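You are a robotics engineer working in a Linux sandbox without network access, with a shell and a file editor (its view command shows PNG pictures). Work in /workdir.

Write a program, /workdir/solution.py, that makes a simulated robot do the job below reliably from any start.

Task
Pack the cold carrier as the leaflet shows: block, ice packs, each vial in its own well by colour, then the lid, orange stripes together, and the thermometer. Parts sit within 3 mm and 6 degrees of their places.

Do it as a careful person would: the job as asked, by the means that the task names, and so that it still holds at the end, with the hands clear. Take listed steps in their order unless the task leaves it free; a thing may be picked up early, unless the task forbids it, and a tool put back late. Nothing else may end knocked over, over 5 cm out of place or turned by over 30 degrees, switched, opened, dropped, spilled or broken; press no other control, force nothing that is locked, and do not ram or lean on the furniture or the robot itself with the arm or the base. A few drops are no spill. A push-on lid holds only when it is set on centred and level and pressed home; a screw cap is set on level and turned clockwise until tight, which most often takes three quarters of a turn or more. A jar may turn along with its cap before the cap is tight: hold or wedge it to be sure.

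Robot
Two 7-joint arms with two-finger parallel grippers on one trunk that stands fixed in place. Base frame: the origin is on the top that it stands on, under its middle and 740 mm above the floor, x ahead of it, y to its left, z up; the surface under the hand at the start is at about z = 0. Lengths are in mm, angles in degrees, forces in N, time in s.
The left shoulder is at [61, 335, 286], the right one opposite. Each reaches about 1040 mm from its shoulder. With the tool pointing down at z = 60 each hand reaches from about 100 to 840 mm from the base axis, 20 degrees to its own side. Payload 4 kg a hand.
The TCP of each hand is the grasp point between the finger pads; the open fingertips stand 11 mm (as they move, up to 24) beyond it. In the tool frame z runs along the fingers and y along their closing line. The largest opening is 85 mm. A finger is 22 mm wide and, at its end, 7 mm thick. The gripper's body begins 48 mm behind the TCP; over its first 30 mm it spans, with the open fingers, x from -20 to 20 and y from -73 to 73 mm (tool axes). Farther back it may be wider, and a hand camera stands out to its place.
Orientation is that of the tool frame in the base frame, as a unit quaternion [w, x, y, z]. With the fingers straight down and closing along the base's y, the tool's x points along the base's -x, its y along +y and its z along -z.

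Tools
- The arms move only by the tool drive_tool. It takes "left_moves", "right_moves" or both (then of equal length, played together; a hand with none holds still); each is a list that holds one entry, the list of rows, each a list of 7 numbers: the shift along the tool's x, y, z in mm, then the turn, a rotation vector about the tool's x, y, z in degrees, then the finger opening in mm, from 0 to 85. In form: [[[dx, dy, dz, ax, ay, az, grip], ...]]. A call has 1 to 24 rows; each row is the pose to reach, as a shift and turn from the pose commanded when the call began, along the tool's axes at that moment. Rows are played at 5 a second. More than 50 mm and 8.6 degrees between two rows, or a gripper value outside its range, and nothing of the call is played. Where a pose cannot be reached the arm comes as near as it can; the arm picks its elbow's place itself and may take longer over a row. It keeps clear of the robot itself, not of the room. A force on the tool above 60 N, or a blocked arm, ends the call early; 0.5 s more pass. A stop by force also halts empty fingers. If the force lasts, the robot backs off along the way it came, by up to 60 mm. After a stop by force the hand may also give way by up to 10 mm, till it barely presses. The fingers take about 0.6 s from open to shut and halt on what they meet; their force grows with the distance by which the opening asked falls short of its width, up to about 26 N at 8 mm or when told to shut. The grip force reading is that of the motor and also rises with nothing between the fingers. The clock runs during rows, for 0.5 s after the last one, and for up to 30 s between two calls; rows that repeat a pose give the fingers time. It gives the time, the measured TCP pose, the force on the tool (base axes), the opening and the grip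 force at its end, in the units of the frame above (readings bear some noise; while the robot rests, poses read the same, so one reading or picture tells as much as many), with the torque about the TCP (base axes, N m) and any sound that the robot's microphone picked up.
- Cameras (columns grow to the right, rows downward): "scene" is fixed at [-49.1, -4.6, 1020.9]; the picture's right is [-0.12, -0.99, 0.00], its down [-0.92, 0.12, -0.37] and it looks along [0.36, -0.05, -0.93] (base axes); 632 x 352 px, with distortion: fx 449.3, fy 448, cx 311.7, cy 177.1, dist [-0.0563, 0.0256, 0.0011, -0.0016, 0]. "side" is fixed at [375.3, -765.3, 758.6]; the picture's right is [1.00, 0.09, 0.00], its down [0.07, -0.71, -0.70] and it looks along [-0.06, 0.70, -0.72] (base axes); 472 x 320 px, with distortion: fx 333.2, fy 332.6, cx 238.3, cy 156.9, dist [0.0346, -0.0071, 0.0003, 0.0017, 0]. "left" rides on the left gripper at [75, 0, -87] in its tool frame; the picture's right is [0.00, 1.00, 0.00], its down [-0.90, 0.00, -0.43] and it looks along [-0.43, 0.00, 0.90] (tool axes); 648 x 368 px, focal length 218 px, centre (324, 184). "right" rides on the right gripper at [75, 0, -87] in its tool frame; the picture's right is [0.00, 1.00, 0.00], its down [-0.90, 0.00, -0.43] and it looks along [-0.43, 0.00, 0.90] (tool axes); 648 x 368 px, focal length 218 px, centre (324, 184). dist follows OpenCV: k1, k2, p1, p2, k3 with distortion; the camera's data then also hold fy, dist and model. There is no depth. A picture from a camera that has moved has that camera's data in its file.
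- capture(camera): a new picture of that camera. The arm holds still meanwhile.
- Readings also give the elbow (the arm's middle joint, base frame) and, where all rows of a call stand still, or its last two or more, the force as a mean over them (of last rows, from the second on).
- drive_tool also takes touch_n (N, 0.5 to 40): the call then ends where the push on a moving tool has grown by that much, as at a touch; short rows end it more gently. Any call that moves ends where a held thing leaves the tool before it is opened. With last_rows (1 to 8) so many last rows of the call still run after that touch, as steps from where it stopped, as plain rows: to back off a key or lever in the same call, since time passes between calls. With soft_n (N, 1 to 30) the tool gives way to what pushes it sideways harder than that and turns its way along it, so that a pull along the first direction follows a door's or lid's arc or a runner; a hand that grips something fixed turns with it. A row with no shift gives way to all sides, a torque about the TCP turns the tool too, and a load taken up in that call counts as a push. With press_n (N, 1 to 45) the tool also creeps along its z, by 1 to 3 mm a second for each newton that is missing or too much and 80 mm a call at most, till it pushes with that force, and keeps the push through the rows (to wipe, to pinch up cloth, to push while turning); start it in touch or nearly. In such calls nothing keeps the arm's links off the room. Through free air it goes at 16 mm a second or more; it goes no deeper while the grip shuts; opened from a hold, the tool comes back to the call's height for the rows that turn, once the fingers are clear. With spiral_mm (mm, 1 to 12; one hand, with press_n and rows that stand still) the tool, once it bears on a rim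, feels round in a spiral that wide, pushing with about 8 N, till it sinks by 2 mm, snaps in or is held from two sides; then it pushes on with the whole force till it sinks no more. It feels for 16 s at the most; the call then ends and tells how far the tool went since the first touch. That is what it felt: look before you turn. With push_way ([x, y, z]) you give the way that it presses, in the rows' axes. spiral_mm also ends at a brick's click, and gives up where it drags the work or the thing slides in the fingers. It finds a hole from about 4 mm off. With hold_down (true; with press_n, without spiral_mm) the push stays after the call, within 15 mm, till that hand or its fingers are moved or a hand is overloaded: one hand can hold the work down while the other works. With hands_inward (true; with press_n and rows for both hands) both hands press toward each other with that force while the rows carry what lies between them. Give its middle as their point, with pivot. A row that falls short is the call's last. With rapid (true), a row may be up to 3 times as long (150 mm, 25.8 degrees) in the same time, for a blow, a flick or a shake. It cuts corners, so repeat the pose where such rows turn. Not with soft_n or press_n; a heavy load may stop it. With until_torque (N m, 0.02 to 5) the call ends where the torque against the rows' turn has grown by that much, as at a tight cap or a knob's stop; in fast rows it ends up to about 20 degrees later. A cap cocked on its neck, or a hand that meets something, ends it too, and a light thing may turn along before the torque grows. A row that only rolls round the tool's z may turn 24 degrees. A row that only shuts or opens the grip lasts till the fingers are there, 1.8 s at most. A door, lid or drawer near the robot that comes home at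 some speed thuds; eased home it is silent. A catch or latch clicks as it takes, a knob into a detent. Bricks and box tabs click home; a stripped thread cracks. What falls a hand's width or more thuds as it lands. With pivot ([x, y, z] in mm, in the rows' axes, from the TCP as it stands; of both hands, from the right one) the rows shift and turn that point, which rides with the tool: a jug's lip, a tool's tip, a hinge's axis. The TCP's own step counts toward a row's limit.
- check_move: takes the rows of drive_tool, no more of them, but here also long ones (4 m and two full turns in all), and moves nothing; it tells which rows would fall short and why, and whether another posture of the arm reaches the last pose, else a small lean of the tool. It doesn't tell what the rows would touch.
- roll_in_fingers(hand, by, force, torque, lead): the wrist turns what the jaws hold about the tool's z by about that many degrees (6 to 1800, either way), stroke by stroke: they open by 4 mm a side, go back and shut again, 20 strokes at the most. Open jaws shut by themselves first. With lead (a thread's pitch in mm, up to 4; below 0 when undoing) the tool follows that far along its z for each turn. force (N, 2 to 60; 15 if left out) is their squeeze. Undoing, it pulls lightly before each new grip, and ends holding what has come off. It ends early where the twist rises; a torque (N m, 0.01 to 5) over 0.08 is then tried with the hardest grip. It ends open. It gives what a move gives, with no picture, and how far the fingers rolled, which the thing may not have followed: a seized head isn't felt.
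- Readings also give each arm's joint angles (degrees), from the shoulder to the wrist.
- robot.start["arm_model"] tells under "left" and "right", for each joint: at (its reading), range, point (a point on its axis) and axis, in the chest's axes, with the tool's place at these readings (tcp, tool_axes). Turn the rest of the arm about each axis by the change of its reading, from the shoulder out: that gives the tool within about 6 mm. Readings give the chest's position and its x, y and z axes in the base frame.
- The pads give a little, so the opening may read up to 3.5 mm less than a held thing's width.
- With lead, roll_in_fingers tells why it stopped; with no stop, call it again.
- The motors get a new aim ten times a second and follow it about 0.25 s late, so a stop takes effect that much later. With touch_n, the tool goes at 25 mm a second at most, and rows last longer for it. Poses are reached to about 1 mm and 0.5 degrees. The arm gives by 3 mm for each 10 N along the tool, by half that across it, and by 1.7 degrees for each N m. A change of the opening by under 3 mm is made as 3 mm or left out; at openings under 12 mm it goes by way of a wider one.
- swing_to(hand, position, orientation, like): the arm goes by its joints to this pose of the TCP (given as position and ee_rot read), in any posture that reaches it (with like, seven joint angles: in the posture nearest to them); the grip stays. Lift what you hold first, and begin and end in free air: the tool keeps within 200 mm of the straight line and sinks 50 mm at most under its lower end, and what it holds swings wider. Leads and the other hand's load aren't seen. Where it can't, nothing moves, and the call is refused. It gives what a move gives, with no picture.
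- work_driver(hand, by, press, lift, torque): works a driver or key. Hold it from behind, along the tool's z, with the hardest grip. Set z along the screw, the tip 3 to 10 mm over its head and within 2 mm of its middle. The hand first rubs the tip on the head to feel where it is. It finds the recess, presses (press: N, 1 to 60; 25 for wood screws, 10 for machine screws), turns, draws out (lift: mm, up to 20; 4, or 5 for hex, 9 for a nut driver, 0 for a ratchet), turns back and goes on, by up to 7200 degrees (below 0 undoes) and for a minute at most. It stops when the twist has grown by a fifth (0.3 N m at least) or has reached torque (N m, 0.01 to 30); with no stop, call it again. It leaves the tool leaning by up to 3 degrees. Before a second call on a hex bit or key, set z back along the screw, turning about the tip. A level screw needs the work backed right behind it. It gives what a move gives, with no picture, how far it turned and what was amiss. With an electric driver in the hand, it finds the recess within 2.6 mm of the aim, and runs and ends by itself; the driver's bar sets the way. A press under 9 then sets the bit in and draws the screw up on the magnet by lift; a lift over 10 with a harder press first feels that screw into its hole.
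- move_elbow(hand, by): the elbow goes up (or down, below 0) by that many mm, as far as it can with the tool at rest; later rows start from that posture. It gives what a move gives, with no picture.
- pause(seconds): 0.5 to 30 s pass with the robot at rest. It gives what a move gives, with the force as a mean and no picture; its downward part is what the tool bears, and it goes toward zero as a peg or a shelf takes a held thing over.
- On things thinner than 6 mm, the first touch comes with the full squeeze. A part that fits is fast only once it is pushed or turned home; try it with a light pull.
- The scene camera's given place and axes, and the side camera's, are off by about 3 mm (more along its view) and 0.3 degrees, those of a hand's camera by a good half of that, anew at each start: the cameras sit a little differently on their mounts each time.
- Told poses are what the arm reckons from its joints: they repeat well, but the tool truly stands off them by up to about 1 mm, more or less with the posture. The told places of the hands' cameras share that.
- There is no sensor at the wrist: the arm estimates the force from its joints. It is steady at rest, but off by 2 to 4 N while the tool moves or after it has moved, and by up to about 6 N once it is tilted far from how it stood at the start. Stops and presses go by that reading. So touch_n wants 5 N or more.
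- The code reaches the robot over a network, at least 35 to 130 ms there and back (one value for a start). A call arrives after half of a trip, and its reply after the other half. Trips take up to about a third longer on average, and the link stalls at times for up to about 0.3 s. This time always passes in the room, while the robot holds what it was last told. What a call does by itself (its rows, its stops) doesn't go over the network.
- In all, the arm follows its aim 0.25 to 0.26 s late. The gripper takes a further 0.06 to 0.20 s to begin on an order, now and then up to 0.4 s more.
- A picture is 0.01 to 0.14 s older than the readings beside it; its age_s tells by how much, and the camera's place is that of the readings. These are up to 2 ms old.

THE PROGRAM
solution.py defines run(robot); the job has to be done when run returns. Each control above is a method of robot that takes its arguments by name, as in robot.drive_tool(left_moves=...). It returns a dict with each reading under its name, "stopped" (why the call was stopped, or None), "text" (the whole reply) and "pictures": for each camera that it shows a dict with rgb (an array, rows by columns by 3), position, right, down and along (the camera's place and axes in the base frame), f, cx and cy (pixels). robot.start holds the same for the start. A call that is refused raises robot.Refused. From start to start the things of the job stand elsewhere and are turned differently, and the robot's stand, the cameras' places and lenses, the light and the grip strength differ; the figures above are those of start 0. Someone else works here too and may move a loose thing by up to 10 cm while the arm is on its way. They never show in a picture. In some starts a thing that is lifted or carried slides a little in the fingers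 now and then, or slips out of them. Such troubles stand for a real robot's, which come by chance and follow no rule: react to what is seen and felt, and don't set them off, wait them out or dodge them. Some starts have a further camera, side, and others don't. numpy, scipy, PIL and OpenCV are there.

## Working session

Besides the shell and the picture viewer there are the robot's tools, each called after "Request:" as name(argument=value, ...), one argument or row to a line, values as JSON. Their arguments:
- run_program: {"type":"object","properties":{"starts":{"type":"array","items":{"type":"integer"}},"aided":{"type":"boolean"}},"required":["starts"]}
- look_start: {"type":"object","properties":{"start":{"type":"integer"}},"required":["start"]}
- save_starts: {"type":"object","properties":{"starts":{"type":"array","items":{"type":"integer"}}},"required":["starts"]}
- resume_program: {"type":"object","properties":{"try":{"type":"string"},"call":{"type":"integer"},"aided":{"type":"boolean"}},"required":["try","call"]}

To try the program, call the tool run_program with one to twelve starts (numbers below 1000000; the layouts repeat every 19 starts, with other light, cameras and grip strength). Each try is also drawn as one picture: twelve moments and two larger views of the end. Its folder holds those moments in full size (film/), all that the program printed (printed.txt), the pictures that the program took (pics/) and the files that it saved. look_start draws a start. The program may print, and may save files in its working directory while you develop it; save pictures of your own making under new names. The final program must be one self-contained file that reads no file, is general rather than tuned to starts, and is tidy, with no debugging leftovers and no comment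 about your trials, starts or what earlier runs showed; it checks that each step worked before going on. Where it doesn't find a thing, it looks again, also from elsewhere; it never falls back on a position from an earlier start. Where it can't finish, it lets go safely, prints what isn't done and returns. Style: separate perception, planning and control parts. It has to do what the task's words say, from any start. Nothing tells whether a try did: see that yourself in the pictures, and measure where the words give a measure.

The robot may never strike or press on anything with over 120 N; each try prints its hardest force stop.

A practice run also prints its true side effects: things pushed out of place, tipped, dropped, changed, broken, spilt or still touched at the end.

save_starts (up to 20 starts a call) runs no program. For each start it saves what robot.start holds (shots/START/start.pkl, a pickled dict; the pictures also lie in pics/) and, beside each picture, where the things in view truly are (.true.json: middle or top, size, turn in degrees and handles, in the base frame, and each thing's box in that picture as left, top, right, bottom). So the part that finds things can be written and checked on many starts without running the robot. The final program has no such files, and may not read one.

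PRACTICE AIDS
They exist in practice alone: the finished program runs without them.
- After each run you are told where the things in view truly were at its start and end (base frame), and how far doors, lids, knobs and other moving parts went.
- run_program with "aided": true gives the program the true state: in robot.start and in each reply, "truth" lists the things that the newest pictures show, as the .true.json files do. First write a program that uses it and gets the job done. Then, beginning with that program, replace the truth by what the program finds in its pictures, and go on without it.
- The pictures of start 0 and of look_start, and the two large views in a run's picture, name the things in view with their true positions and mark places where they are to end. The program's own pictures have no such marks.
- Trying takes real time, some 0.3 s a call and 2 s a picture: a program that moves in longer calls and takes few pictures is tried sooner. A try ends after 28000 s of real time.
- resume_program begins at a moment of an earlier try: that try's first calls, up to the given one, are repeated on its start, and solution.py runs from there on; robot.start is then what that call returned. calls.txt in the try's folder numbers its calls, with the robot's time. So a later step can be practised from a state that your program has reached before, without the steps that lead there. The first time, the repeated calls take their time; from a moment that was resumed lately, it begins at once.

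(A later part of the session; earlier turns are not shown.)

```bash
cd /workdir && cat src/e_planning.py
```

```text
# ======================================================================================
# Planning
# ======================================================================================

SHOULDERS = {"left": np.array([58, 333, 286]), "right": np.array([58, -333, 286])}
UPPER_ARM, FOREARM, HAND_LENGTH = 420.8, 314.4, 309.5
DOWN = np.diag([-1.0, 1, -1, 1])
ROW_SHIFT, ROW_TURN = 44, 7.5
TRAVEL_MARGIN, TRAVEL_HEIGHT = 10, 95
DEAD_END = 900  # the cost of a stop from which no way is known to lead on
# By how much the fingers may open beyond a thing's width: (cost, gap).
PICK_GAPS, RELEASE_GAPS = ((0, 22), (6, 15), (16, 10)), ((0, 14), (4, 9))
PUSHER, RUN_UP = 12, 7  # half the fingers' width, and the gap at which they begin a push
PUSH_LENGTHS = (18, 30, 45, 60, 90, 120, 150, 180)
STAND = Thing("stand", Shape(
    [cylinder(100, 0, 125), cylinder(76, 0, 800), Prism(90, 60, 0, 60, 130, x=40)]
    + [cylinder(104, 0, 340, 60, y) for y in (-330, 330)]), np.eye(4))
WALL = Shape([Prism(40, 1600, 0, 0, 500, x=20)])
IDLE_HAND = Shape([cylinder(220, -20, 360)])
IDLE_UPPER_ARM = Shape([cylinder(140, -286, 420)])


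def tool_pose(point, yaw=180, lean=0):
    """The tool pointing down at a point, with its camera on the far side unless turned."""
    return shift(*point) @ turn(z=yaw) @ DOWN @ turn(y=lean)


def raised(pose, by):
    return shift(z=by) @ pose


def glide(start, goal, long_way=False, spacing=ROW_SHIFT):
    """Poses along the straight line to the goal, turning about the vertical either way round."""
    def lean_and_yaw(pose):
        axis = np.cross([0, 0, -1], pose[:3, 2])
        lean = unit(axis) * np.degrees(np.arctan2(norm(axis), -pose[2, 2]))
        return np.append(lean, heading((turn(*-lean) @ pose @ DOWN)[:, 0]))

    first, way = lean_and_yaw(start), goal[:3, 3] - start[:3, 3]
    change = lean_and_yaw(goal) - first
    change[3] = wrap(change[3]) - long_way * np.copysign(360, wrap(change[3]))
    turning = norm(change[:3]) + abs(change[3])
    count = int(np.ceil(max(norm(way) / spacing, turning / ROW_TURN, 1)))
    return [shift(*(start[:3, 3] + part * way)) @ turn(*(first + part * change)[:3])
            @ turn(z=first[3] + part * change[3]) @ DOWN
            for part in np.arange(1, count + 1) / count]


def posture(hand, poses):
    """With the elbow up: the wrist's distance from the shoulder, its bend, which is negative if
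    it is backward, and its roll, which has its limits at 0 and 360."""
    span = poses[..., :3, 3] - HAND_LENGTH * poses[..., :3, 2] - SHOULDERS[hand]
    distance, outward = norm(span, axis=-1, keepdims=True), unit(span)
    along = (UPPER_ARM ** 2 - FOREARM ** 2 + distance ** 2) / (2 * distance)
    upward = unit([0, 0, 1] - outward * outward[..., 2:])
    elbow = along * outward + np.sqrt(np.maximum(UPPER_ARM ** 2 - along ** 2, 0)) * upward
    forearm = unit(elbow - span)
    outer = unit(np.cross(np.cross(outward, upward), -forearm))
    x, y, z = np.moveaxis(np.einsum("...ij,...i->...j", poses[..., :3, :3], forearm), -1, 0)
    bend, roll = np.degrees([np.arccos(np.clip(-z, -1, 1)), np.arctan2(y, x)])
    backward = np.sum(poses[..., :3, 2] * outer, axis=-1) > 0.4 * np.hypot(x, y)
    return distance[..., 0], np.where(backward, -bend, bend), roll % 360


def sweep(hand, start, goal, height):
    """Poses from start to goal that straighten the hand and carry it round the shoulder."""
    def bearing_radius_roll(pose):
        wrist = (pose[:3, 3] - HAND_LENGTH * pose[:3, 2] - SHOULDERS[hand])[:2]
        return np.clip([heading(wrist), norm(wrist), posture(hand, pose)[2]],
                       [-180, 290, 25], [180, 560, 335])

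    stations = [tool_pose((*carry(turn(z=bearing), np.array([radius, 0, 0]))[:2]
                           + SHOULDERS[hand][:2], height), bearing + roll)
                for bearing, radius, roll
                in np.linspace(bearing_radius_roll(start), bearing_radius_roll(goal), 5)]
    return [pose for first, last in itertools.pairwise([start, *stations, goal])
            for pose in glide(first, last)]


def strain(hand, poses):
    """How awkward each pose is for the arm; infinite where it is out of reach."""
    distance, bend, roll = posture(hand, poses)
    lean = np.degrees(np.arccos(np.clip(-poses[..., 2, 2], -1, 1)))
    twist = np.abs(roll - 180)
    across = -np.sign(SHOULDERS[hand][1]) * poses[..., 1, 3]
    cost = (lean + 0.05 * twist + 0.08 * np.maximum(across, 0) + np.maximum(twist - 125, 0)
            + 0.5 * (np.maximum(290 - distance, 0) + np.maximum(distance - 660, 0))
            + np.maximum(bend - 100, 0) + 2 * np.clip(30 - bend, 0, 35))
    within = (distance > 255) & (distance < 715) & (bend < 112) & (twist < 158) & (lean < 65)
    return np.where(within, cost, np.inf)


def can_pass(hand, path):
    """Whether the wrist stays in reach and off the limit of its roll along a path."""
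    distance, bend, roll = posture(hand, np.array(path))
    return (248 < distance.min() and distance.max() < 725 and bend.max() < 115
            and np.abs(np.diff(roll)).max(initial=0) < 90)


@functools.lru_cache
def hand_balls(opening):
    """Balls in the tool frame that cover the hand, with more margin away from the fingertips."""
    points = []
    for piece in finger_pieces(opening):
        rim = piece[len(piece) // 2:]
        for first, last in zip(rim, np.roll(rim, 1, axis=0)):
            count = int(norm(last - first) / (4 if len(rim) == 4 else 8)) + 1
            edge = np.linspace(first, last, count, endpoint=False)
            points += [edge * [across, 1, 1] for across in np.linspace(-1, 1, 5)]
    points = np.vstack(points)
    body = np.array([(0, 0, z, 56) for z in range(-115, -330, -35)]
                    + [(82, 0, -98, 36), (62, 0, -140, 42)])
    return (np.vstack([points, body[:, :3]]),
            np.append(0.3 + 0.06 * (fingertip(opening) - points[:, 2]), body[:, 3]))


def swept_balls(poses, opening, load):
    """The middles and radii of balls that cover the hand and its load at all the poses."""
    points, radii = hand_balls(round(opening))
    if load:
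        points = np.vstack([points, carry(load.pose, load.shape.skin)])
        radii = np.append(radii, np.zeros(len(load.shape.skin)))
    return carry(np.array(poses), points).reshape(-1, 3), np.tile(radii, len(poses))


def headroom(poses, opening, load=None):
    """The least height of the hand, with its load, above the table."""
    points, radii = swept_balls(poses, opening, load)
    return (points[:, 2] - radii).min()


def clearance(poses, opening, obstacles, load=None):
    """The least gap between the hand, with its load, and the table or an obstacle."""
    points, radii = swept_balls(poses, opening, load)
    gap = (points[:, 2] - radii).min()
    for thing in obstacles:
        near = np.flatnonzero(norm(points - thing.middle, axis=1) - radii < thing.shape.reach + 25)
        if len(near):
            own = carry(inv(thing.pose), points[near])
            for solid in thing.shape.solids:
                gap = min(gap, (solid.distance(own) - radii[near]).min())
    return gap


@dataclass(eq=False)
class Grasp:
    pose: np.ndarray  # of the tool, in the thing's frame
    width: float
    cost: float
    askew: np.ndarray = None  # the tool's pose before the closing fingers have turned the thing
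    slack: float = 0.0        # by how much the grip is wider if they don't turn it

    @property
    def approach(self):
        return self.pose if self.askew is None else self.askew

    def skewed(self, axis, angle):
        """The grasp, approached with a turn about an axis through the pinch."""
        pinch = carry(self.pose, np.array([0, 0, fingertip(self.width) - 4]))
        askew = shift(*pinch) @ turn(*angle * axis) @ shift(*-pinch) @ self.pose
        cost = self.cost + abs(angle) * max(2, self.width / 8)
        slack = 22 * np.sin(np.radians(abs(angle))) + self.width / np.cos(np.radians(angle))
        return Grasp(self.pose, self.width, cost, askew, slack - self.width)


def pinches(frame, width, leans, beyond, aside=0.0, cost=0.0):
    """Grasps that close along the frame's y and lean about it.

    The frame's origin comes to lie that far behind the fingertips and aside of their middle.
    """
    return [Grasp(frame @ DOWN @ turn(y=side * lean)
                  @ shift(-side * aside, 0, beyond - fingertip(width)) @ turn(z=flip), width, cost)
            for lean in leans for side in ((1, -1) if lean else (1,)) for flip in (0, 180)]


@functools.lru_cache
def grasps_of(shape):
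    """All the ways to take a shape. The dear ones are for a thing that has fallen over, or leave
    the camera looking at a round thing end on, which hides how it leans in the fingers."""
    across, lengthwise, sideways = turn(z=90), turn(x=90), turn(y=90)
    if shape is LID:
        sets = [(shift(z=85), 16, (0,), 12), (shift(z=85), 16, (10, 20, 30), 9)]
    elif shape is BLOCK:
        sets = [(shift(z=38), 54, (0,), 8.5), (shift(z=38), 54, (10, 20), 6),
                (shift(36, 0, 30), 54, (45, 90, 135), 8, 0, 60),
                (shift(36, 0, 12), 54, (45, 135), 8, 0, 60), (shift(z=4), 54, (180,), 6, 0, 60),
                *[(shift(0, 16 * side, 21) @ turn(x=-90 * side), 42, (0, 25, 45), 9, 0, 60)
                  for side in (-1, 1)]]
    elif shape is ICE_PACK:
        sets = [(shift(z=58) @ across, 18, (0,), 6.5), (shift(z=58) @ across, 18, (10, 20), 5),
                (shift(z=58) @ across, 18, (20, 30), 2, 0, 5),
                (shift(0, 19, 59) @ across, 18, (45,), 3, 0, 20),
                (shift(0, 20, 33) @ across, 18, (90,), 6, 0, 30),
                (shift(z=54), 56, (0, 15, 30), 10, 0, 25),
                (shift(z=56), 56, (35, 45, 55), 5, 5.5, 25),
                (shift(z=33) @ sideways, 56, (0,), 5, 0, 30),
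                (shift(z=33) @ lengthwise @ sideways, 66, (0,), 5, 0, 40)]
    elif shape is THERMOMETER:
        sets = [(shift(z=43), 32, (0,), 6.5), (shift(z=43), 32, (10,), 5),
                (shift(z=44), 32, (20, 35, 45, 55), 3.2, -3.5),
                (shift(z=39.2), 32, (125, 135, 145), 3.2, 3.5),
                (shift(z=41), 32, (180,), 3.5, 0, 40),
                (shift(10.5, 0, 41.7) @ sideways @ across, 12.5, (0,), 5.5, 0, 30)]
    else:
        sets = [(shift(z=42), 13, (0, 10), 9), (shift(z=43), 13, (20, 30), 7),
                (shift(z=44), 13, (40, 50), 4, 0, 5),
                (shift(z=44.5), 13, (35, 45, 55), 3.7, 7.3, 10),
                (shift(z=8), 13, (135,), 4, 0, 10), (shift(z=25), 13, (90,), 5, 0, 20),
                (shift(z=44), 13, (90,), 4.5, 0, 30), (shift(z=5), 13, (90,), 4.5, 0, 30),
                *[(shift(z=z), 13, (90 + 45 * side,), 3.7, -7.3 * side, 45)
                  for z in (12, 25, 38) for side in (-1, 1)],
                *[(shift(z=25) @ lengthwise, 50, (0,), 4.5, aside, 40 + abs(aside))
                  for aside in (-7, 0, 7)],
                *[(shift(z=25) @ lengthwise, 50, (lean,), beyond, aside, 55)
                  for lean, beyond in ((7.5, 3), (15, 1.6)) for aside in (-3.5, -7)]]
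    found = {}
    for turned, grasp in itertools.product(symmetries(shape), sum((pinches(*s) for s in sets), [])):
        pose = turned @ grasp.pose
        end_on = shape.round and abs(unit((pose @ CAMERA_MOUNT)[:3, 3] - shape.middle)[2]) > 0.88
        found.setdefault(pose_key(pose), Grasp(pose, grasp.width, grasp.cost + 30 * end_on))
    return list(found.values())


def pose_key(pose):
    return (np.round(pose, 2) + 0.0).tobytes()


def resting_poses(shape, tilts, places):
    """Poses in which a shape rests at one of the places with one of the tilts, facing 8 ways."""
    poses = stances(shape, tilts, 2 * np.pi * shape.reach / (1.5 * 7.9))
    return [shift(*place) @ pose for place in places for pose in poses]


@dataclass
class Transfer:
    """A way to bring a thing to a target with one grasp, or with none by pushing it."""
    cost: float
    hand: str
    grasp: Grasp
    pick: np.ndarray
    opening: float
    place: np.ndarray
    release: float


class Planner:
    """Chooses grasps, viewpoints and routes that keep clear of what the scene holds."""

    def __init__(self, scene):
        self.scene = scene
        self.failures = []    # (hand, tool pose) of what has gone wrong before
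        self.dazzled = set()  # the hands whose cameras are overexposed

    def obstacles(self, hand, *left_out):
        idle = "left" if hand == "right" else "right"
        return self.scene.known(*left_out) + [
            STAND, Thing("wall", WALL, shift(self.scene.wall())),
            Thing("idle hand", IDLE_HAND, shift(*parking(idle)[:3, 3])),
            Thing("idle upper arm", IDLE_UPPER_ARM, shift(*SHOULDERS[idle]))]

    def routes(self, hand, start, goal, opening, load=None):
        """Paths that rise, cross and sink to the goal: straight across, the lowest first, and
        then round the shoulder."""
        obstacles = self.obstacles(hand)
        far = norm(goal[:2, 3] - start[:2, 3]) > 130 or apart(start, goal)[1] > 40

        def crossings():
            for extra in (0, 20, 45, 80, 130):
                height = max(start[2, 3], goal[2, 3]) + extra
                first, last = (raised(pose, height - pose[2, 3]) for pose in (start, goal))
                for long_way in (False, True):
                    crossing = glide(first, last, long_way)
                    if not far or headroom([first] + crossing, opening, load) >= TRAVEL_HEIGHT:
                        yield first, crossing
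            for extra, height in itertools.product((45, 0, 90), (230, 310)):
                first, last = (raised(pose, extra * (pose[2, 3] < 250)) for pose in (start, goal))
                yield first, sweep(hand, first, last, height)

        for first, crossing in crossings():
            rise = glide(start, first) + [first] if first[2, 3] > start[2, 3] + 5 else []
            last = crossing[-1]
            sink = [last, last] + glide(last, goal) if last[2, 3] > goal[2, 3] + 5 else [goal]
            path = rise + crossing[:-1] + sink
            if (can_pass(hand, [start] + path)
                    and clearance([first] + crossing, opening, obstacles, load) >= TRAVEL_MARGIN):
                yield path

    def side_steps(self, hand, start, goal, opening, load=None):
        """Short paths out of a tight corner, those that lead toward the goal first."""
        obstacles = self.obstacles(hand)
        margin = min(TRAVEL_MARGIN, clearance([start], opening, obstacles, load))
        ways = [unit(way) for way in spots((-1, 0, 1), (-1, 0, 1), (0, 1)) if way.any()]
        for way in sorted(ways, key=lambda way: way @ (start - goal)[:3, 3]):
            path = glide(start, shift(*70 * way) @ start, spacing=18)
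            if can_pass(hand, path) and clearance(path, opening, obstacles, load) >= margin:
                yield path

    def in_the_clear(self, hand, pose, opening, load=None):
        """The pose, raised as little as it takes to be clear of everything; None if it can't be."""
        obstacles = self.obstacles(hand)
        for extra in (0, 15, 30, 50, 75, 105):
            higher = raised(pose, extra)
            if (can_pass(hand, [higher]) and 12 < posture(hand, higher)[2] < 348
                    and clearance([higher], opening, obstacles, load) >= TRAVEL_MARGIN + 3):
                return higher
        return None

    def beside(self, hand, pose, spread, opening, load=None):
        """Viewpoints to the sides of a pose, the most useful first."""
        sideways = unit(pose[:3, 1] * [1, 1, 0])
        options = []
        for side, (cost, across, along) in itertools.product(
                (1, -1), ((0, spread, 0), (90, spread, 60), (90, spread, -60), (180, 0, spread))):
            place = pose[:3, 3] + side * (across * sideways + along * np.cross([0, 0, 1], sideways))
            for twist in (0, 20, -20, 40, -40):
                moved = shift(*place) @ turn(z=twist) @ shift(*-pose[:3, 3]) @ pose
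                moved = self.in_the_clear(hand, moved, opening, load)
                if moved is not None and abs(posture(hand, moved)[2] - posture(hand, pose)[2]) < 90:
                    effort = abs(twist) + moved[2, 3] + min(strain(hand, moved), 100)
                    options.append((cost + effort, moved))
                    break
        return [moved for _, moved in sorted(options, key=lambda option: option[0])]

    def viewpoint(self, hand, point, distance, like=DOWN @ turn(z=180)):
        """A handy pose of the open hand that looks at a point from a distance, turned much like
        another pose; None if there is none."""
        poses = np.array([tool_pose(point, yaw, lean) @ shift(z=-distance)
                          for yaw in range(0, 360, 30) for lean in (0, -20, 20, -35, 35)])
        costs = strain(hand, poses) + 30 * (1 - poses[:, :2, 0] @ unit(like[:2, 0]))
        for index in np.argsort(costs)[:20]:
            pose = self.in_the_clear(hand, poses[index], 85) if costs[index] < np.inf else None
            if pose is not None:
                return pose
        return None

    def _setbacks(self, hand, pose):
        """The cost of a pose for being like those at which something has gone wrong."""
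        return sum(max(0, 40 - max(apart(pose, failed)))
                   for tried, failed in self.failures if tried == hand)

    def _finger_room(self, hand, pose, width, gaps, obstacles):
        """The cost of the tightness round a pose, and how far the fingers may open there."""
        column = [raised(pose, height) for height in (0, 7, 16, 30, 50)]
        if not can_pass(hand, column):
            return np.inf, width
        shut = headroom([pose], width)
        shut = shut if shut <= -1 else clearance([pose], width, obstacles[1:])
        best = np.inf, width
        for narrowness, gap in gaps if shut > -1 else ():
            spare = min(shut, clearance(column, width + gap, obstacles))
            if spare > -1:
                cost = narrowness + 4 * max(0, 4 - spare) + 30 * max(0, -spare)
                best = min(best, (cost, width + gap))
            if spare >= min(shut, 4):
                break
        if best[0] < np.inf and self.in_the_clear(hand, raised(pose, 25), best[1]) is None:
            return np.inf, width
        return best[0] + self._setbacks(hand, pose), best[1]

    def transfers(self, tools, thing, targets, grasps=None):
        """Ways to bring a thing to one of the (pose, cost) targets, the best first.

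        tools gives the present pose of each hand that may do it. A thing without a pose is in
        the hand already.
        """
        held, grasps = thing.pose is None, grasps or grasps_of(thing.shape)
        approaches = np.array([grasp.approach for grasp in grasps])
        places = np.array([pose for pose, _ in targets])[:, None] @ [grasp.pose for grasp in grasps]
        fixed = np.add.outer([cost for _, cost in targets], [grasp.cost for grasp in grasps])
        hands, costs, picks = list(tools), [], {}
        for hand in hands:
            picks[hand] = tools[hand][None] if held else thing.pose @ approaches
            now, then, last = (posture(hand, at)[2] for at in (tools[hand], picks[hand], places))
            costs.append(fixed + (0 if held else strain(hand, picks[hand])) + strain(hand, places)
                         + 0.06 * np.abs(then - now) + (0.3 if held else 0.03) * np.abs(last - then)
                         + 100 * (hand in self.dazzled))
        costs, rooms, ready = np.array(costs), {}, []

        def room(hand, pose, grasp, thing_pose, gaps):
            key = hand, pose_key(pose), gaps
            if key not in rooms:
                obstacles = [Thing(thing.name, thing.shape, thing_pose),
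                             *self.obstacles(hand, thing)]
                rooms[key] = self._finger_room(hand, pose, grasp.width, gaps, obstacles)
            return rooms[key]

        for flat in np.argsort(costs, axis=None)[:np.isfinite(costs).sum()]:
            while ready and ready[0][0] <= costs.flat[flat]:
                yield heapq.heappop(ready)[2]
            which, target, index = np.unravel_index(flat, costs.shape)
            hand, grasp, place = hands[which], grasps[index], places[target, index]
            pick = picks[hand][index]
            tight, opening = (0, 0) if held else room(hand, pick, grasp, thing.pose, PICK_GAPS)
            if tight < np.inf:
                cramped, release = room(hand, place, grasp, targets[target][0], RELEASE_GAPS)
                cost = costs.flat[flat] + tight + cramped
                if cost < np.inf:
                    transfer = Transfer(cost, hand, grasp, pick, opening, place, release)
                    heapq.heappush(ready, (cost, flat, transfer))
        while ready:
            yield heapq.heappop(ready)[2]

    def free_spots(self, thing, near, hands):
        """Flat, empty places, well apart, where the hands can set a thing down; the handiest first.

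        Beyond the left board the table is not known to be free; beyond the right one it soon ends.
        """
        boards = [other.middle[1] for other in self.scene.known()
                  if other.shape in (BOARD, VIAL_BOARD)]
        left, right = max(boards + [160]) + 140, min(boards + [-100]) - 250
        places = spots(range(220, 521, 20), range(-500, 501, 20), [0])
        spans = np.array([norm((places - SHOULDERS[hand])[:, :2], axis=1) for hand in hands])
        places = places[((spans > 240) & (spans < 640)).any(axis=0)]
        places[:, 2] = self.scene.ground(places, thing)
        reach = thing.shape.reach
        room = np.minimum(np.minimum(left - places[:, 1], places[:, 1] - right), reach + 70)
        for offset in spots((-1, 0, 1), (-1, 0, 1), [0]):
            near_by, beyond = (self.scene.ground(places + offset * distance, thing)
                               for distance in (min(reach + 15, 75), reach + 15))
            room[(np.abs(near_by - places[:, 2]) > 5) | (beyond > places[:, 2] + 5)] = 0
        for hole in self.scene.holes:
            room = np.minimum(room, 2 * norm(places[:, :2] - hole[:2], axis=1))
        for other in self.obstacles("left", thing):
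            own = carry(inv(other.pose), places + [0, 0, 10])
            for solid in other.shape.solids:
                if solid is not BOARD.solids[0]:
                    room = np.minimum(room, solid.distance(own))
        room[places[:, 2] > BOARD_TOP + 5] = 0
        way, off_middle = norm((places - near)[:, :2], axis=1), np.abs(places[:, 0] - 380)
        merit = room - 0.05 * way - 0.1 * off_middle
        chosen = []
        for index in np.argsort(-merit):
            if (not chosen or room[index] > reach + 8) and all(
                    norm(places[index] - place) > 110 for place in chosen):
                chosen.append(places[index])
        return chosen[:5]

    def ways_out(self, hand, tool, load, width):
        """Ways to set a load down at a free spot: flat if it can be, else as it hangs."""
        thing, grasp = self.scene.things[load.name], Grasp(inv(load.pose), width, 0)
        free = self.free_spots(thing, tool[:3, 3], [hand])
        rests = [(rest @ turned, 0) for rest in resting_poses(thing.shape, thing.shape.steady, free)
                 for turned in symmetries(thing.shape)]
        yield from itertools.islice(self.transfers({hand: tool}, thing, rests, [grasp]), 0, 12, 4)
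        for spot, yaw in itertools.product(free, (180, 90, -90)):
            place = tool_pose(spot, yaw)
            place = raised(place, spot[2] - headroom([place], width, load))
            if strain(hand, place) < np.inf:
                yield Transfer(0, hand, grasp, tool, width, place, width + 20)

    def open_grasps(self, hands, thing):
        """The grasps for which there is room, with those that come askew of a fallen thing."""
        obstacles = {hand: [thing] + self.obstacles(hand, thing) for hand in hands}
        angles = (0, 12, -12, 24, -24) if tilt(thing.pose) > 45 else (0,)
        grasps = [grasp.skewed(thing.pose[2, :3], angle) for grasp in grasps_of(thing.shape)
                  if thing.pose[2] @ grasp.pose[:, 2] < -0.4
                  for angle in (angles if grasp.width < 16 else angles[:3])]
        return [grasp for grasp in grasps if any(
            self._finger_room(hand, thing.pose @ grasp.approach, grasp.width, PICK_GAPS,
                              obstacles[hand])[0] < np.inf for hand in hands)]

    def detours(self, tools, thing, targets):
        """Ways to lay a thing down afresh at a free spot, if possible so that the next grasp can
        bring it to a target, or else into a better stance."""
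        grasps, stops = self.open_grasps(tools, thing), []
        if not grasps:
            return iter(())
        free, before = self.free_spots(thing, thing.middle, tools), thing.pose
        for rank, tilts in enumerate(thing.shape.steady):
            goals = targets + [(pose, cost + 100) for pose, cost in stops if cost < DEAD_END]
            for rest in resting_poses(thing.shape, [tilts], free):
                thing.pose = rest
                onward = next(self.transfers(tools, thing, goals), None)
                stops += [(rest @ turned, onward.cost if onward else DEAD_END + 200 * rank)
                          for turned in symmetries(thing.shape)]
        thing.pose = before
        return self.transfers(tools, thing, stops, grasps)

    def _strokes(self, hands, thing, way, distance):
        """The strokes of the shut fingers that push a thing along a way and meet nothing else."""
        rear = ((thing.middle - carry(thing.pose, thing.shape.skin)) @ way).max()
        point = thing.middle - (rear + PUSHER + RUN_UP) * way + [0, 0, fingertip(0) - 3]
        for hand, yaw in itertools.product(hands, (0, 180, 90, -90)):
            start, obstacles = tool_pose(point, heading(way) + yaw), self.obstacles(hand, thing)
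            touch, end = (shift(*(RUN_UP + length) * way) @ start for length in (0, distance))
            column = [raised(start, height) for height in (0, 10, 25, 50)]
            stroke = glide(touch, end, spacing=10)
            load = Thing(thing.name, thing.shape, inv(touch) @ thing.pose)
            cost = strain(hand, np.array([start, end])).sum() + self._setbacks(hand, start)
            if (cost < np.inf and clearance(column, 0, [thing]) > 1
                    and clearance(column + stroke, 0, obstacles) > 1
                    and self.in_the_clear(hand, raised(start, 25), 0) is not None
                    and clearance(stroke, 0, obstacles, load)
                    > min(0, clearance([touch], 0, obstacles, load)) - 3):
                yield Transfer(cost + yaw % 180, hand, None, start, 60, end, 0)

    def pushes(self, hands, thing):
        """Ways to push a cornered thing to where there is room to take it; short and square ones
        first."""
        before = thing.pose
        square = heading(before[:, np.abs(before[2, :3]).argmin()])
        for distance, angle in sorted(itertools.product(PUSH_LENGTHS, range(0, 360, 15)),
                                      key=lambda push: push[0] + 2 * abs(wrap(4 * push[1]) / 4)):
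            way = turn(z=square + angle)[:3, 0]
            strokes = list(self._strokes(hands, thing, way, distance))
            thing.pose = shift(*distance * way) @ before
            helps = strokes and self.open_grasps(hands, thing)
            thing.pose = before
            if helps:
                yield min(strokes, key=lambda stroke: stroke.cost)


def parking(hand):
    return tool_pose((330, np.copysign(560, SHOULDERS[hand][1]), 320))
```

```bash
cd /workdir && cat src/d_scene.py
```

```text
# ======================================================================================
# Perception: where the things are
# ======================================================================================

TABLE = (50, 680, -620, 720)  # the area in which things may stand, as (x0, x1, y0, y1)
TABLE_WIDTH = 1280            # with the leaflet in its middle
FREE = (20, 20, 20, 20, 20, 20)
LEVEL = (20, 20, 10, 0.1, 0.1, 20)
ON_TABLE = (20, 20, 1, 0.1, 0.1, 20)
RESTING = (20, 20, 0.15, 0.1, 0.1, 20)


def around(point, reach):
    """The part of the table within reach of a point."""
    return (max(point[0] - reach, TABLE[0] - 60), point[0] + reach,
            point[1] - reach, point[1] + reach)


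def about_middle(shape, pose, rotation):
    """The pose after a turn, given in the base frame's axes, about the shape's middle."""
    middle = carry(pose, shape.middle)
    return shift(*middle) @ rotation @ shift(*-middle) @ pose


def levelled(shape, pose):
    """The pose laid flat on the face that it nearly rests on; None if it clearly leans."""
    faces = np.vstack([np.eye(3), -np.eye(3)])
    if shape.round:
        faces = np.array([[0, 0, 1], [0, 0, -1], unit(pose[2, :3] * [1, 1, 0])])
    up = pose[:3, :3] @ faces[(faces @ pose[2, :3]).argmax()]
    if up[2] < np.cos(np.radians(14)):
        return None
    return about_middle(shape, pose, turn(*np.degrees(np.cross(up, [0, 0, 1]))))


def appearance(shape, pose):
    """The shape whose edges are to be looked for at that pose."""
    if shape is ICE_PACK and 45 < tilt(pose) < 135:
        return CLOSE_UPS[shape]
    if shape is BLOCK and tilt(pose) > 70:
        return BLANK_BLOCK
    return DIAL if shape is THERMOMETER and tilt(pose) < 14 else shape


def end_for_end(shape, pose):
    return pose @ shift(*shape.middle) @ turn(x=180) @ shift(*-shape.middle)


def wells_up(pose, views, others):
    """A block's pose with z toward the face that shows wells, or away from one that shows none."""
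    def evidence(option):
        edges, _, length = judge(BLOCK_WELLS, option, views, others)
        return (edges - 0.2) * length

    return max(pose, end_for_end(BLOCK, pose), key=evidence)


def cap_end_up(pose, views, others):
    """A lying vial's pose with z toward the cap, which is the end that looks like the label."""
    shape = VIALS["white"]
    bands = spots([0], [0], (3.5, 6, 8, 19, 25, 31, 42, 44, 46.5))
    contrast = np.zeros((2, 2))
    for view in views:
        points = carry(pose, bands)
        aside = np.cross(np.cross(pose[:3, 2], view.eye - points), pose[:3, 2])
        points += 6 * unit(aside)
        shown = (view.shows(points) & ~view.hidden(points, others)).reshape(3, 3)
        seen = np.log(view.colours(view.rgb, points) + 5).reshape(3, 3, 3)
        if shown.any(axis=1).all():
            low, label, high = (band[part].mean(axis=0) for band, part in zip(seen, shown))
            contrast += [[norm(low - label), 1], [norm(high - label), 1]]
    return pose if contrast[0, 0] >= contrast[1, 0] else end_for_end(shape, pose)


def read_dial(pose, views):
    """The thermometer's pose, centred on its dark hub and turned as its red needle tells; None
    if the face isn't seen."""
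    angles = np.radians(np.arange(360))
    rays = np.column_stack([np.cos(angles), np.sin(angles), np.zeros(360)])
    face = spots(*[np.arange(-4, 4.1, 0.2)] * 2, [HUB_HEIGHT])
    hubs, redness = [], []
    for view in views:
        sight = view.eye - carry(pose, face.mean(axis=0))
        if (unit(sight) @ pose[:3, 2] < 0.5 or norm(sight) > 260
                or not view.shows(carry(pose, face.mean(axis=0) + 10 * rays)).all()):
            continue
        dark = -view.colours(view.channels, carry(pose, face))[:, 0]
        weights = np.maximum(dark - np.percentile(dark, 96), 0) + 1e-6
        hubs.append(weights @ face / weights.sum())
        for radius in np.arange(3.5, 9.1, 0.5):
            seen = view.colours(view.channels, carry(pose, hubs[-1] + radius * rays))
            seen = seen[:, 1] - 0.5 * seen[:, 0]
            redness.append(seen - median_filter(seen, 75, mode="wrap"))
    if not hubs or np.mean(redness, axis=0).max() < 5:
        return None
    peak = np.mean(redness, axis=0)
    peak = np.maximum(peak - 0.6 * peak.max(), 0) * (rays @ rays[peak.argmax()] > 0.95)
    return pose @ shift(*np.mean(hubs, axis=0)[:2]) @ turn(z=heading(peak @ rays) - NEEDLE_ANGLE)


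def measure_load(load, views, opening, down):
    """The pose of a thing in the fingers, from views in the tool's frame; None if not seen.

    The pads fix it along their closing line. It can only turn about that line and slide on them,
    most likely in the direction down, and it may have done so just before the last view.
    """
    shape = CLOSE_UPS.get(load.shape, load.shape)
    pinch = np.array([0, 0, fingertip(opening) - 6])
    pivot = carry(inv(load.pose), pinch)
    down = unit(down * [1, 0, 1])
    across = np.cross([0, 1, 0], down)
    freedom = np.append(np.abs(down) + [0.1, 0.3, 0.1], [0.1, 0.8, 0.1])

    def oddness(aside, sunk, angle):
        return (np.minimum(0.025 * aside ** 2, 0.12) + np.maximum(0.002 * sunk, -0.01 * sunk)
                + np.minimum(0.007 * np.abs(angle), 0.12))

    expected = judge(shape, load.pose, views[-1:], [])[2]

    def support(pose, view):
        edges, colour, length = judge(shape, pose, [view], [], held=True)
        return edges * min(1, colour + 0.25) * min(1, (length + 20) / (expected + 1))

    def rate(guess):
        pose = fit(shape, guess, views[-1:], [], freedom, (2.5, 2, 1.5, 1.5), pivot)
        slid = carry(pose, pivot) - pinch
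        earlier = max(support(pose, views[0]), support(load.pose, views[0]))
        return ((support(pose, views[-1]) + earlier) / 2
                - oddness(slid @ across, slid @ down, apart(pose, load.pose)[1]), pose)

    moves = spots(np.arange(-6, 6.1, 1.5), np.arange(-4.5, 15.1, 1.5), np.arange(-40, 41, 2.5))
    slides = np.tile(np.eye(4), (len(moves), 1, 1))
    slides[:, :3, :3] = Rotation.from_rotvec(moves[:, 2:] * [0, 1, 0], degrees=True).as_matrix()
    slides[:, :3, 3] = pinch + moves[:, :2] @ [across, down]
    slides = slides @ shift(*-pinch) @ load.pose
    scores = rate_edges(shape, slides, views[-1:], 1.5) - oddness(*moves.T)
    rated = [rate(guess) for guess in (load.pose, *best_apart(slides, scores, 10, 2, shape)[0])]
    score, pose = max(rated, key=lambda pair: pair[0])
    return pose if score > 0.12 else None


class Scene:
    """Where the things are, as far as the pictures have shown it."""

    def __init__(self):
        shapes = {"base": BASE, "leaflet": LEAFLET, "lid": LID, "first board": BOARD,
                  "second board": BOARD, "basket": BASKET, "block": BLOCK,
                  "first ice pack": ICE_PACK, "second ice pack": ICE_PACK}
        shapes.update({f"{colour} vial": shape for colour, shape in VIALS.items()
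                       if colour != "white"})
        shapes.update({"thermometer": THERMOMETER, "white vial": VIALS["white"]})
        self.things = {name: Thing(name, shape) for name, shape in shapes.items()}
        self.holes = []  # places where a board has, or may have, a hole

    def known(self, *left_out):
        left_out += sum((thing.parts for thing in left_out), ())
        return [thing for thing in self.things.values()
                if thing.pose is not None and thing not in left_out]

    def missing(self):
        return [thing for thing in self.things.values() if thing.pose is None]

    def wall(self):
        """How far ahead the wall behind the leaflet stands."""
        leaflet = self.things["leaflet"].pose
        return 700 if leaflet is None else leaflet[0, 3] + 170

    def seat(self, name):
        """The pose in which a part is to end, from that of the part that takes it."""
        seat, support, _ = STEPS[name]
        carrier, holder = self.things["base"].pose, self.things[support]
        if support in STEPS and holder.pose is not None:
            options = [holder.pose @ turned @ inv(STEPS[support].seat)
                       for turned in symmetries(holder.shape)]
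            carrier = min(options, key=lambda option: apart(option, carrier)[1])
        return carrier @ seat

    def is_seated(self, name):
        """Whether a part sits all the way down in its own hole."""
        thing, support = self.things[name], STEPS[name].support
        if thing.pose is None or (support in STEPS and not self.is_seated(support)):
            return False
        seat, top = self.seat(name), np.array([0, 0, thing.shape.height])
        pose = min((thing.pose @ turned for turned in symmetries(thing.shape)),
                   key=lambda pose: apart(pose, seat)[1])
        off = carry(pose, top) - carry(seat, top)
        return (norm(off[:2]) < 5 and abs(off[2]) < 2.8
                and apart(pose, seat)[1] < (16 if thing.shape.round else 5))

    def needle_error(self):
        """How far the thermometer is turned from the way that the leaflet shows."""
        turned = inv(self.seat("thermometer")) @ self.things["thermometer"].pose
        return heading(turned[:, 0])

    def is_done(self, name):
        thing = self.things[name]
        return (thing.confirmed and self.is_seated(name)
                and not (thing.turn_known and abs(self.needle_error()) > 3))

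    def ground(self, places, thing):
        """The height of what a thing would rest on at each place."""
        heights = np.zeros(len(places))
        for other in self.known(thing):
            if other.shape.reach > max(50, 0.9 * thing.shape.reach) and tilt(other.pose) < 10:
                own = carry(inv(other.pose), places)
                for solid in other.shape.solids:
                    own[:, 2] = solid.middle[2]
                    over = (solid.distance(own) < 0) & (solid.half[:2].min() > 20)
                    heights = np.maximum(heights, over * (other.pose[2, 3] + solid.top))
        return heights

    def way_to_rest(self, thing, pose):
        """How far a level pose is above the nearest height at which the thing can rest there."""
        shape, middle = thing.shape, carry(pose, thing.shape.middle)
        ground = self.ground(middle[None], thing)[0]
        if 45 < tilt(pose) < 135:
            return carry(pose, shape.skin)[:, 2].min() - ground
        feet = [ground] + [ground - sink for sink in shape.sinks if ground > 10]
        if thing.name in STEPS and self.in_carrier(middle):
            feet.append(self.seat(thing.name)[2, 3])
        return min(middle[2] - shape.middle[2] - np.array(feet), key=abs)

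    def places(self, thing, views, area, step):
        """Points a step apart on the surfaces of the area, where the thing might be."""
        shape = thing.shape
        places = spots(np.arange(area[0], area[1] + step, step),
                       np.arange(area[2], area[3] + step, step), [0])
        leaflet = self.things["leaflet"].pose
        aside = 0 if leaflet is None else np.abs(places[:, 1] - leaflet[1, 3])
        places = places[(places[:, 0] < self.wall() - 20) & (aside < TABLE_WIDTH / 2)]
        for twin in self.known(thing):
            if twin.shape is shape:
                places = places[norm(places[:, :2] - twin.middle[:2], axis=1) > 0.9 * shape.girth]
        for place in thing.refuted:
            places = places[norm(places[:, :2] - place[:2], axis=1) > 30]
        if thing.name in STEPS:
            seated = thing.name == "lid" and self.is_seated("lid")
            places[:, 2] = thing.pose[2, 3] if seated else self.ground(places, thing)
        if shape.reach < 80:
            busy = rate_places(shape, places + [0, 0, 15], views)
            places = places[busy >= 0.4 * busy.max(initial=0)]
        return places

    def guesses(self, thing, tilts, places, step):
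        """The poses in which the thing rests with one of the tilts at one of the places."""
        if thing.shape is LEAFLET:
            rests = np.array([turn(z=yaw) @ LEAFLET_STANCE for yaw in range(-12, 13, 4)])
        else:
            rests = stances(thing.shape, tilts, step)
        stacks = []
        for rest, sink in itertools.product(rests, (*thing.shape.sinks, None)):
            standing = (places[:, 2] + rest[2, 3] > 10) & (rest[2, 2] > 0.99)
            chosen = places[~standing] if sink is None else places[standing] - [0, 0, sink]
            stacks.append(np.tile(rest.astype(np.float32), (len(chosen), 1, 1)))
            stacks[-1][:, :3, 3] += chosen
        return np.vstack(stacks)

    def seatings(self, thing):
        """The poses in which a part may be in its hole: seated, or an ice pack jammed askew."""
        seat, shape = self.seat(thing.name), thing.shape
        angles = range(-75, 76, 15) if shape is ICE_PACK else ()
        return [seat] + [about_middle(shape, shift(z=17) @ seat, turn(*angle * seat[:3, 0]))
                         for angle in angles]

    def fits(self, thing, guess, views):
        """Fits the thing freely and as resting level; gives each pose with its head start."""
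        shape, others = appearance(thing.shape, guess), self.known(thing)
        if len(thing.shape.rests) == 1:
            return [(0, fit(shape, guess, views, others, ON_TABLE))]
        free = guess if shape is DIAL else fit(shape, guess, views, others, FREE)
        if thing.shape is BLOCK and wells_up(free, views, others) is not free:
            free = guess = fit(shape, end_for_end(shape, free), views, others, FREE, (2, 1.5, 1.5))
        flats = [levelled(shape, pose) for pose in (free, guess)]
        flats = [flat for flat in flats if flat is not None]
        if not flats:
            return [(0, free)]
        shape = appearance(shape, flats[0])
        level = fit(shape, flats[0], views, others, LEVEL, (3, 2, 1.5, 1.5))
        sink = self.way_to_rest(thing, level)
        if (shape.reach < 50 and sink < 7) or (shape is BLANK_BLOCK and sink < 14):
            level = fit(shape, shift(z=-sink) @ level, views, others, RESTING, (3, 2, 1.5, 1.5))
        if shape is BLANK_BLOCK and np.abs(free[2, :3]).max() > 0.99:
            return [(0.08, level)]
        if thing.shape is THERMOMETER and abs(free[2, 2]) > 0.9:  # its mirroring side feigns a lean
            return [(0.08, level)]
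        return [(0, free), (0.08 if tilt(level) > 45 else 0.03, level)]

    def rate(self, thing, guess, views, bare):
        """Fits the thing from a guess; gives how well the pictures bear it out, and the pose.

        A small thing outside the carrier has to be mostly in sight. If it has no vivid colour, it
        also has to stand out from its surroundings, and to show in the bare views, which lack the
        edges of all other things.
        """
        shape, others, rated = thing.shape, self.known(thing), []
        drab = shape.reach < 50 and not any(colour in HUES for colour, _ in shape.patches)
        for bonus, pose in self.fits(thing, guess, views):
            edges, colour, _ = judge(appearance(shape, pose), pose, views, others)
            if shape.reach < 80 and not self.in_carrier(carry(pose, shape.middle)):
                if drab:
                    edges = (edges + judge(appearance(shape, pose), pose, bare, others)[0]) / 2
                    edges -= 2 * max(0, clutter(shape, pose, bare, others) - 0.04)
                edges *= min(1, exposure(shape, pose, views, others) / 0.6)
            score = (edges + bonus) * min(1, colour + 0.25) * self.has_room(thing, pose)
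            rated.append((score, pose))
        return max(rated, key=lambda pair: pair[0])

    def in_carrier(self, point):
        base, half = self.things["base"].pose, BASE.solids[0].half
        return base is not None and (np.abs(carry(inv(base), point)) < half)[:2].all()

    def has_room(self, thing, pose):
        """Whether the thing can have that pose without being in the table or in another thing."""
        shape = thing.shape
        if shape is LEAFLET:
            return True
        skin, middle = carry(pose, shape.skin), carry(pose, shape.middle)
        top = skin[skin[:, 2] > skin[:, 2].max() - 3]
        for other in self.known(thing):
            alike = abs(other.shape.reach - shape.reach) < 5
            if alike and norm(other.middle - middle) < 0.8 * shape.girth:
                return False
            if other.shape.reach > shape.reach + 10:
                own = carry(inv(other.pose), top)
                gaps = np.min([solid.distance(own) for solid in other.shape.solids], axis=0)
                if gaps.min() < -5 or gaps.max() < 6:
                    return False
        inside = shape.reach < 50 and self.in_carrier(middle)
        return skin[:, 2].min() > (self.seat(thing.name)[2, 3] if inside else 0) - 5

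    def find(self, thing, views, area, hints=()):
        """Looks for the thing in the area and at the hinted poses; tells if it was found."""
        shape = thing.shape
        others = self.known(thing)
        for view in views:
            view.maps.clear()
        bare = [view.without(others) for view in views]
        step = np.clip(round(shape.reach / 6), 5, 20)
        rated = [(1.1 * score, pose) for score, pose in
                 (self.rate(thing, hint, views, bare) for hint in hints)]
        if area and thing.name in STEPS and self.things["base"].pose is not None:
            x, y = self.seat(thing.name)[:2, 3]
            if area[0] < x < area[1] and area[2] < y < area[3]:
                rated += [self.rate(thing, pose, views, bare) for pose in self.seatings(thing)]
        places = self.places(thing, bare, area, step) if area else ()
        enough = shape.sure * (1 if thing.last_place is None else 1.4)  # it may have fallen any way
        for tilts in shape.rests if len(places) else ():
            freedom = (ON_TABLE if len(shape.rests) == 1 else
                       LEVEL if tilts is shape.rests[0] else FREE)
            guesses = self.guesses(thing, tilts, places, step)
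            found = search(appearance(shape, turn(*tilts[-1])), guesses, bare, step, freedom)
            rated += [self.rate(thing, pose, views, bare) for pose in found]
            if max(score for score, _ in rated) > enough:
                break
        score, pose = max(rated, key=lambda pair: pair[0], default=(0, None))
        if score < 0.7 * shape.sure:
            return False
        if shape in VIALS.values() and tilt(pose) > 25:
            pose = cap_end_up(pose, views, others)
        if shape.round and 3 < tilt(pose) < 177:
            pose = pose @ turn(z=heading(pose[2]))
        needle = read_dial(pose, views) if shape is THERMOMETER and tilt(pose) < 60 else None
        thing.pose, thing.turn_known = pose if needle is None else needle, needle is not None
        thing.confirmed, thing.doubtful = True, score < shape.sure
        return True

    def lose(self, thing):
        thing.last_place, thing.pose = thing.middle, None

    def refute(self, thing):
        """Notes that a thing is not where it seemed to be. A place that is doubtful, or where it
        has been lost before, is left out of the next searches."""
        again = thing.last_place is not None and norm(thing.last_place - thing.middle) < 30
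        if thing.doubtful or again:
            thing.refuted.append(thing.middle)
        self.lose(thing)

    def follow_carrier(self, views):
        """Finds the carrier again, with all that is in it; tells if it was found."""
        base = self.things["base"]
        riders = (base, *(self.things[name] for name in STEPS if self.is_seated(name)))
        lead = self.things["lid"] if self.is_seated("lid") else base
        if lead is base and all(self.is_seated(f"{colour} vial") for colour in WELLS):
            lead = Thing("packed carrier", PACKED, base.pose, parts=riders)
        before = lead.pose
        if not self.find(lead, views, around(lead.middle, 120), [before]):
            return False
        if apart(lead.pose, before)[1] > 90:  # it looks much the same from either end
            self.find(lead, views, None, [lead.pose @ turn(z=180)])
        if apart(lead.pose, before)[1] > 90:
            lead.pose = lead.pose @ turn(z=180)
        for thing in riders:
            if thing is not lead:
                thing.pose = lead.pose @ inv(before) @ thing.pose
        return True

    def refine_block(self, views):
        """Measures where the seated block lies within the play of its pocket."""
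        block = self.things["block"]
        vials = [name for name in STEPS if STEPS[name].support == "block" and self.is_seated(name)]
        pose = fit(BLOCK, self.seat("block"), views, self.known(block), (1, 1, 1, 0.1, 0.1, 1))
        block.pose = pose if max(apart(pose, self.seat("block"))) < 2.5 else self.seat("block")
        for name in vials:
            self.things[name].pose = self.seat(name)

    def review(self, views, *left_out):
        """Notes which of the other parts in the views have been moved."""
        for thing in self.known(*left_out):
            if thing.name not in STEPS or self.is_seated(thing.name):
                continue
            others = self.known(thing)
            if judge(thing.shape, thing.pose, views, others)[2] < 6 * thing.shape.reach:
                continue
            bare = [view.without(others) for view in views]
            if self.rate(thing, thing.pose, views, bare)[0] < 0.5 * thing.shape.sure:
                before = thing.pose
                if self.find(thing, views, around(thing.middle, 120)) and thing.doubtful:
                    thing.pose = before

    def find_missing(self, views):
        for thing in self.missing():
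            if self.find(thing, views, TABLE) and thing.shape is BOARD:
                self._tell_boards_apart(views)
            if thing.shape is ICE_PACK and thing.pose is not None:
                self.holes += list(carry(thing.pose, spots([0], (-20, 20), [0])))

    def _tell_boards_apart(self, views):
        """Gives the holes and the post to the board, and the end of it, that shows them best."""
        boards = [thing for thing in self.known() if thing.shape is BOARD]
        if len(boards) == 2:
            options = [(board, board.pose @ turn(z=yaw)) for board in boards for yaw in (0, 180)]
            board, pose = max(options, key=lambda option: judge(
                VIAL_HOLES, option[1], views, self.known(option[0]))[0])
            board.shape, board.pose = VIAL_BOARD, pose
            self.holes += [carry(pose, hole.middle) for hole, _ in VIAL_BOARD.marks]
```

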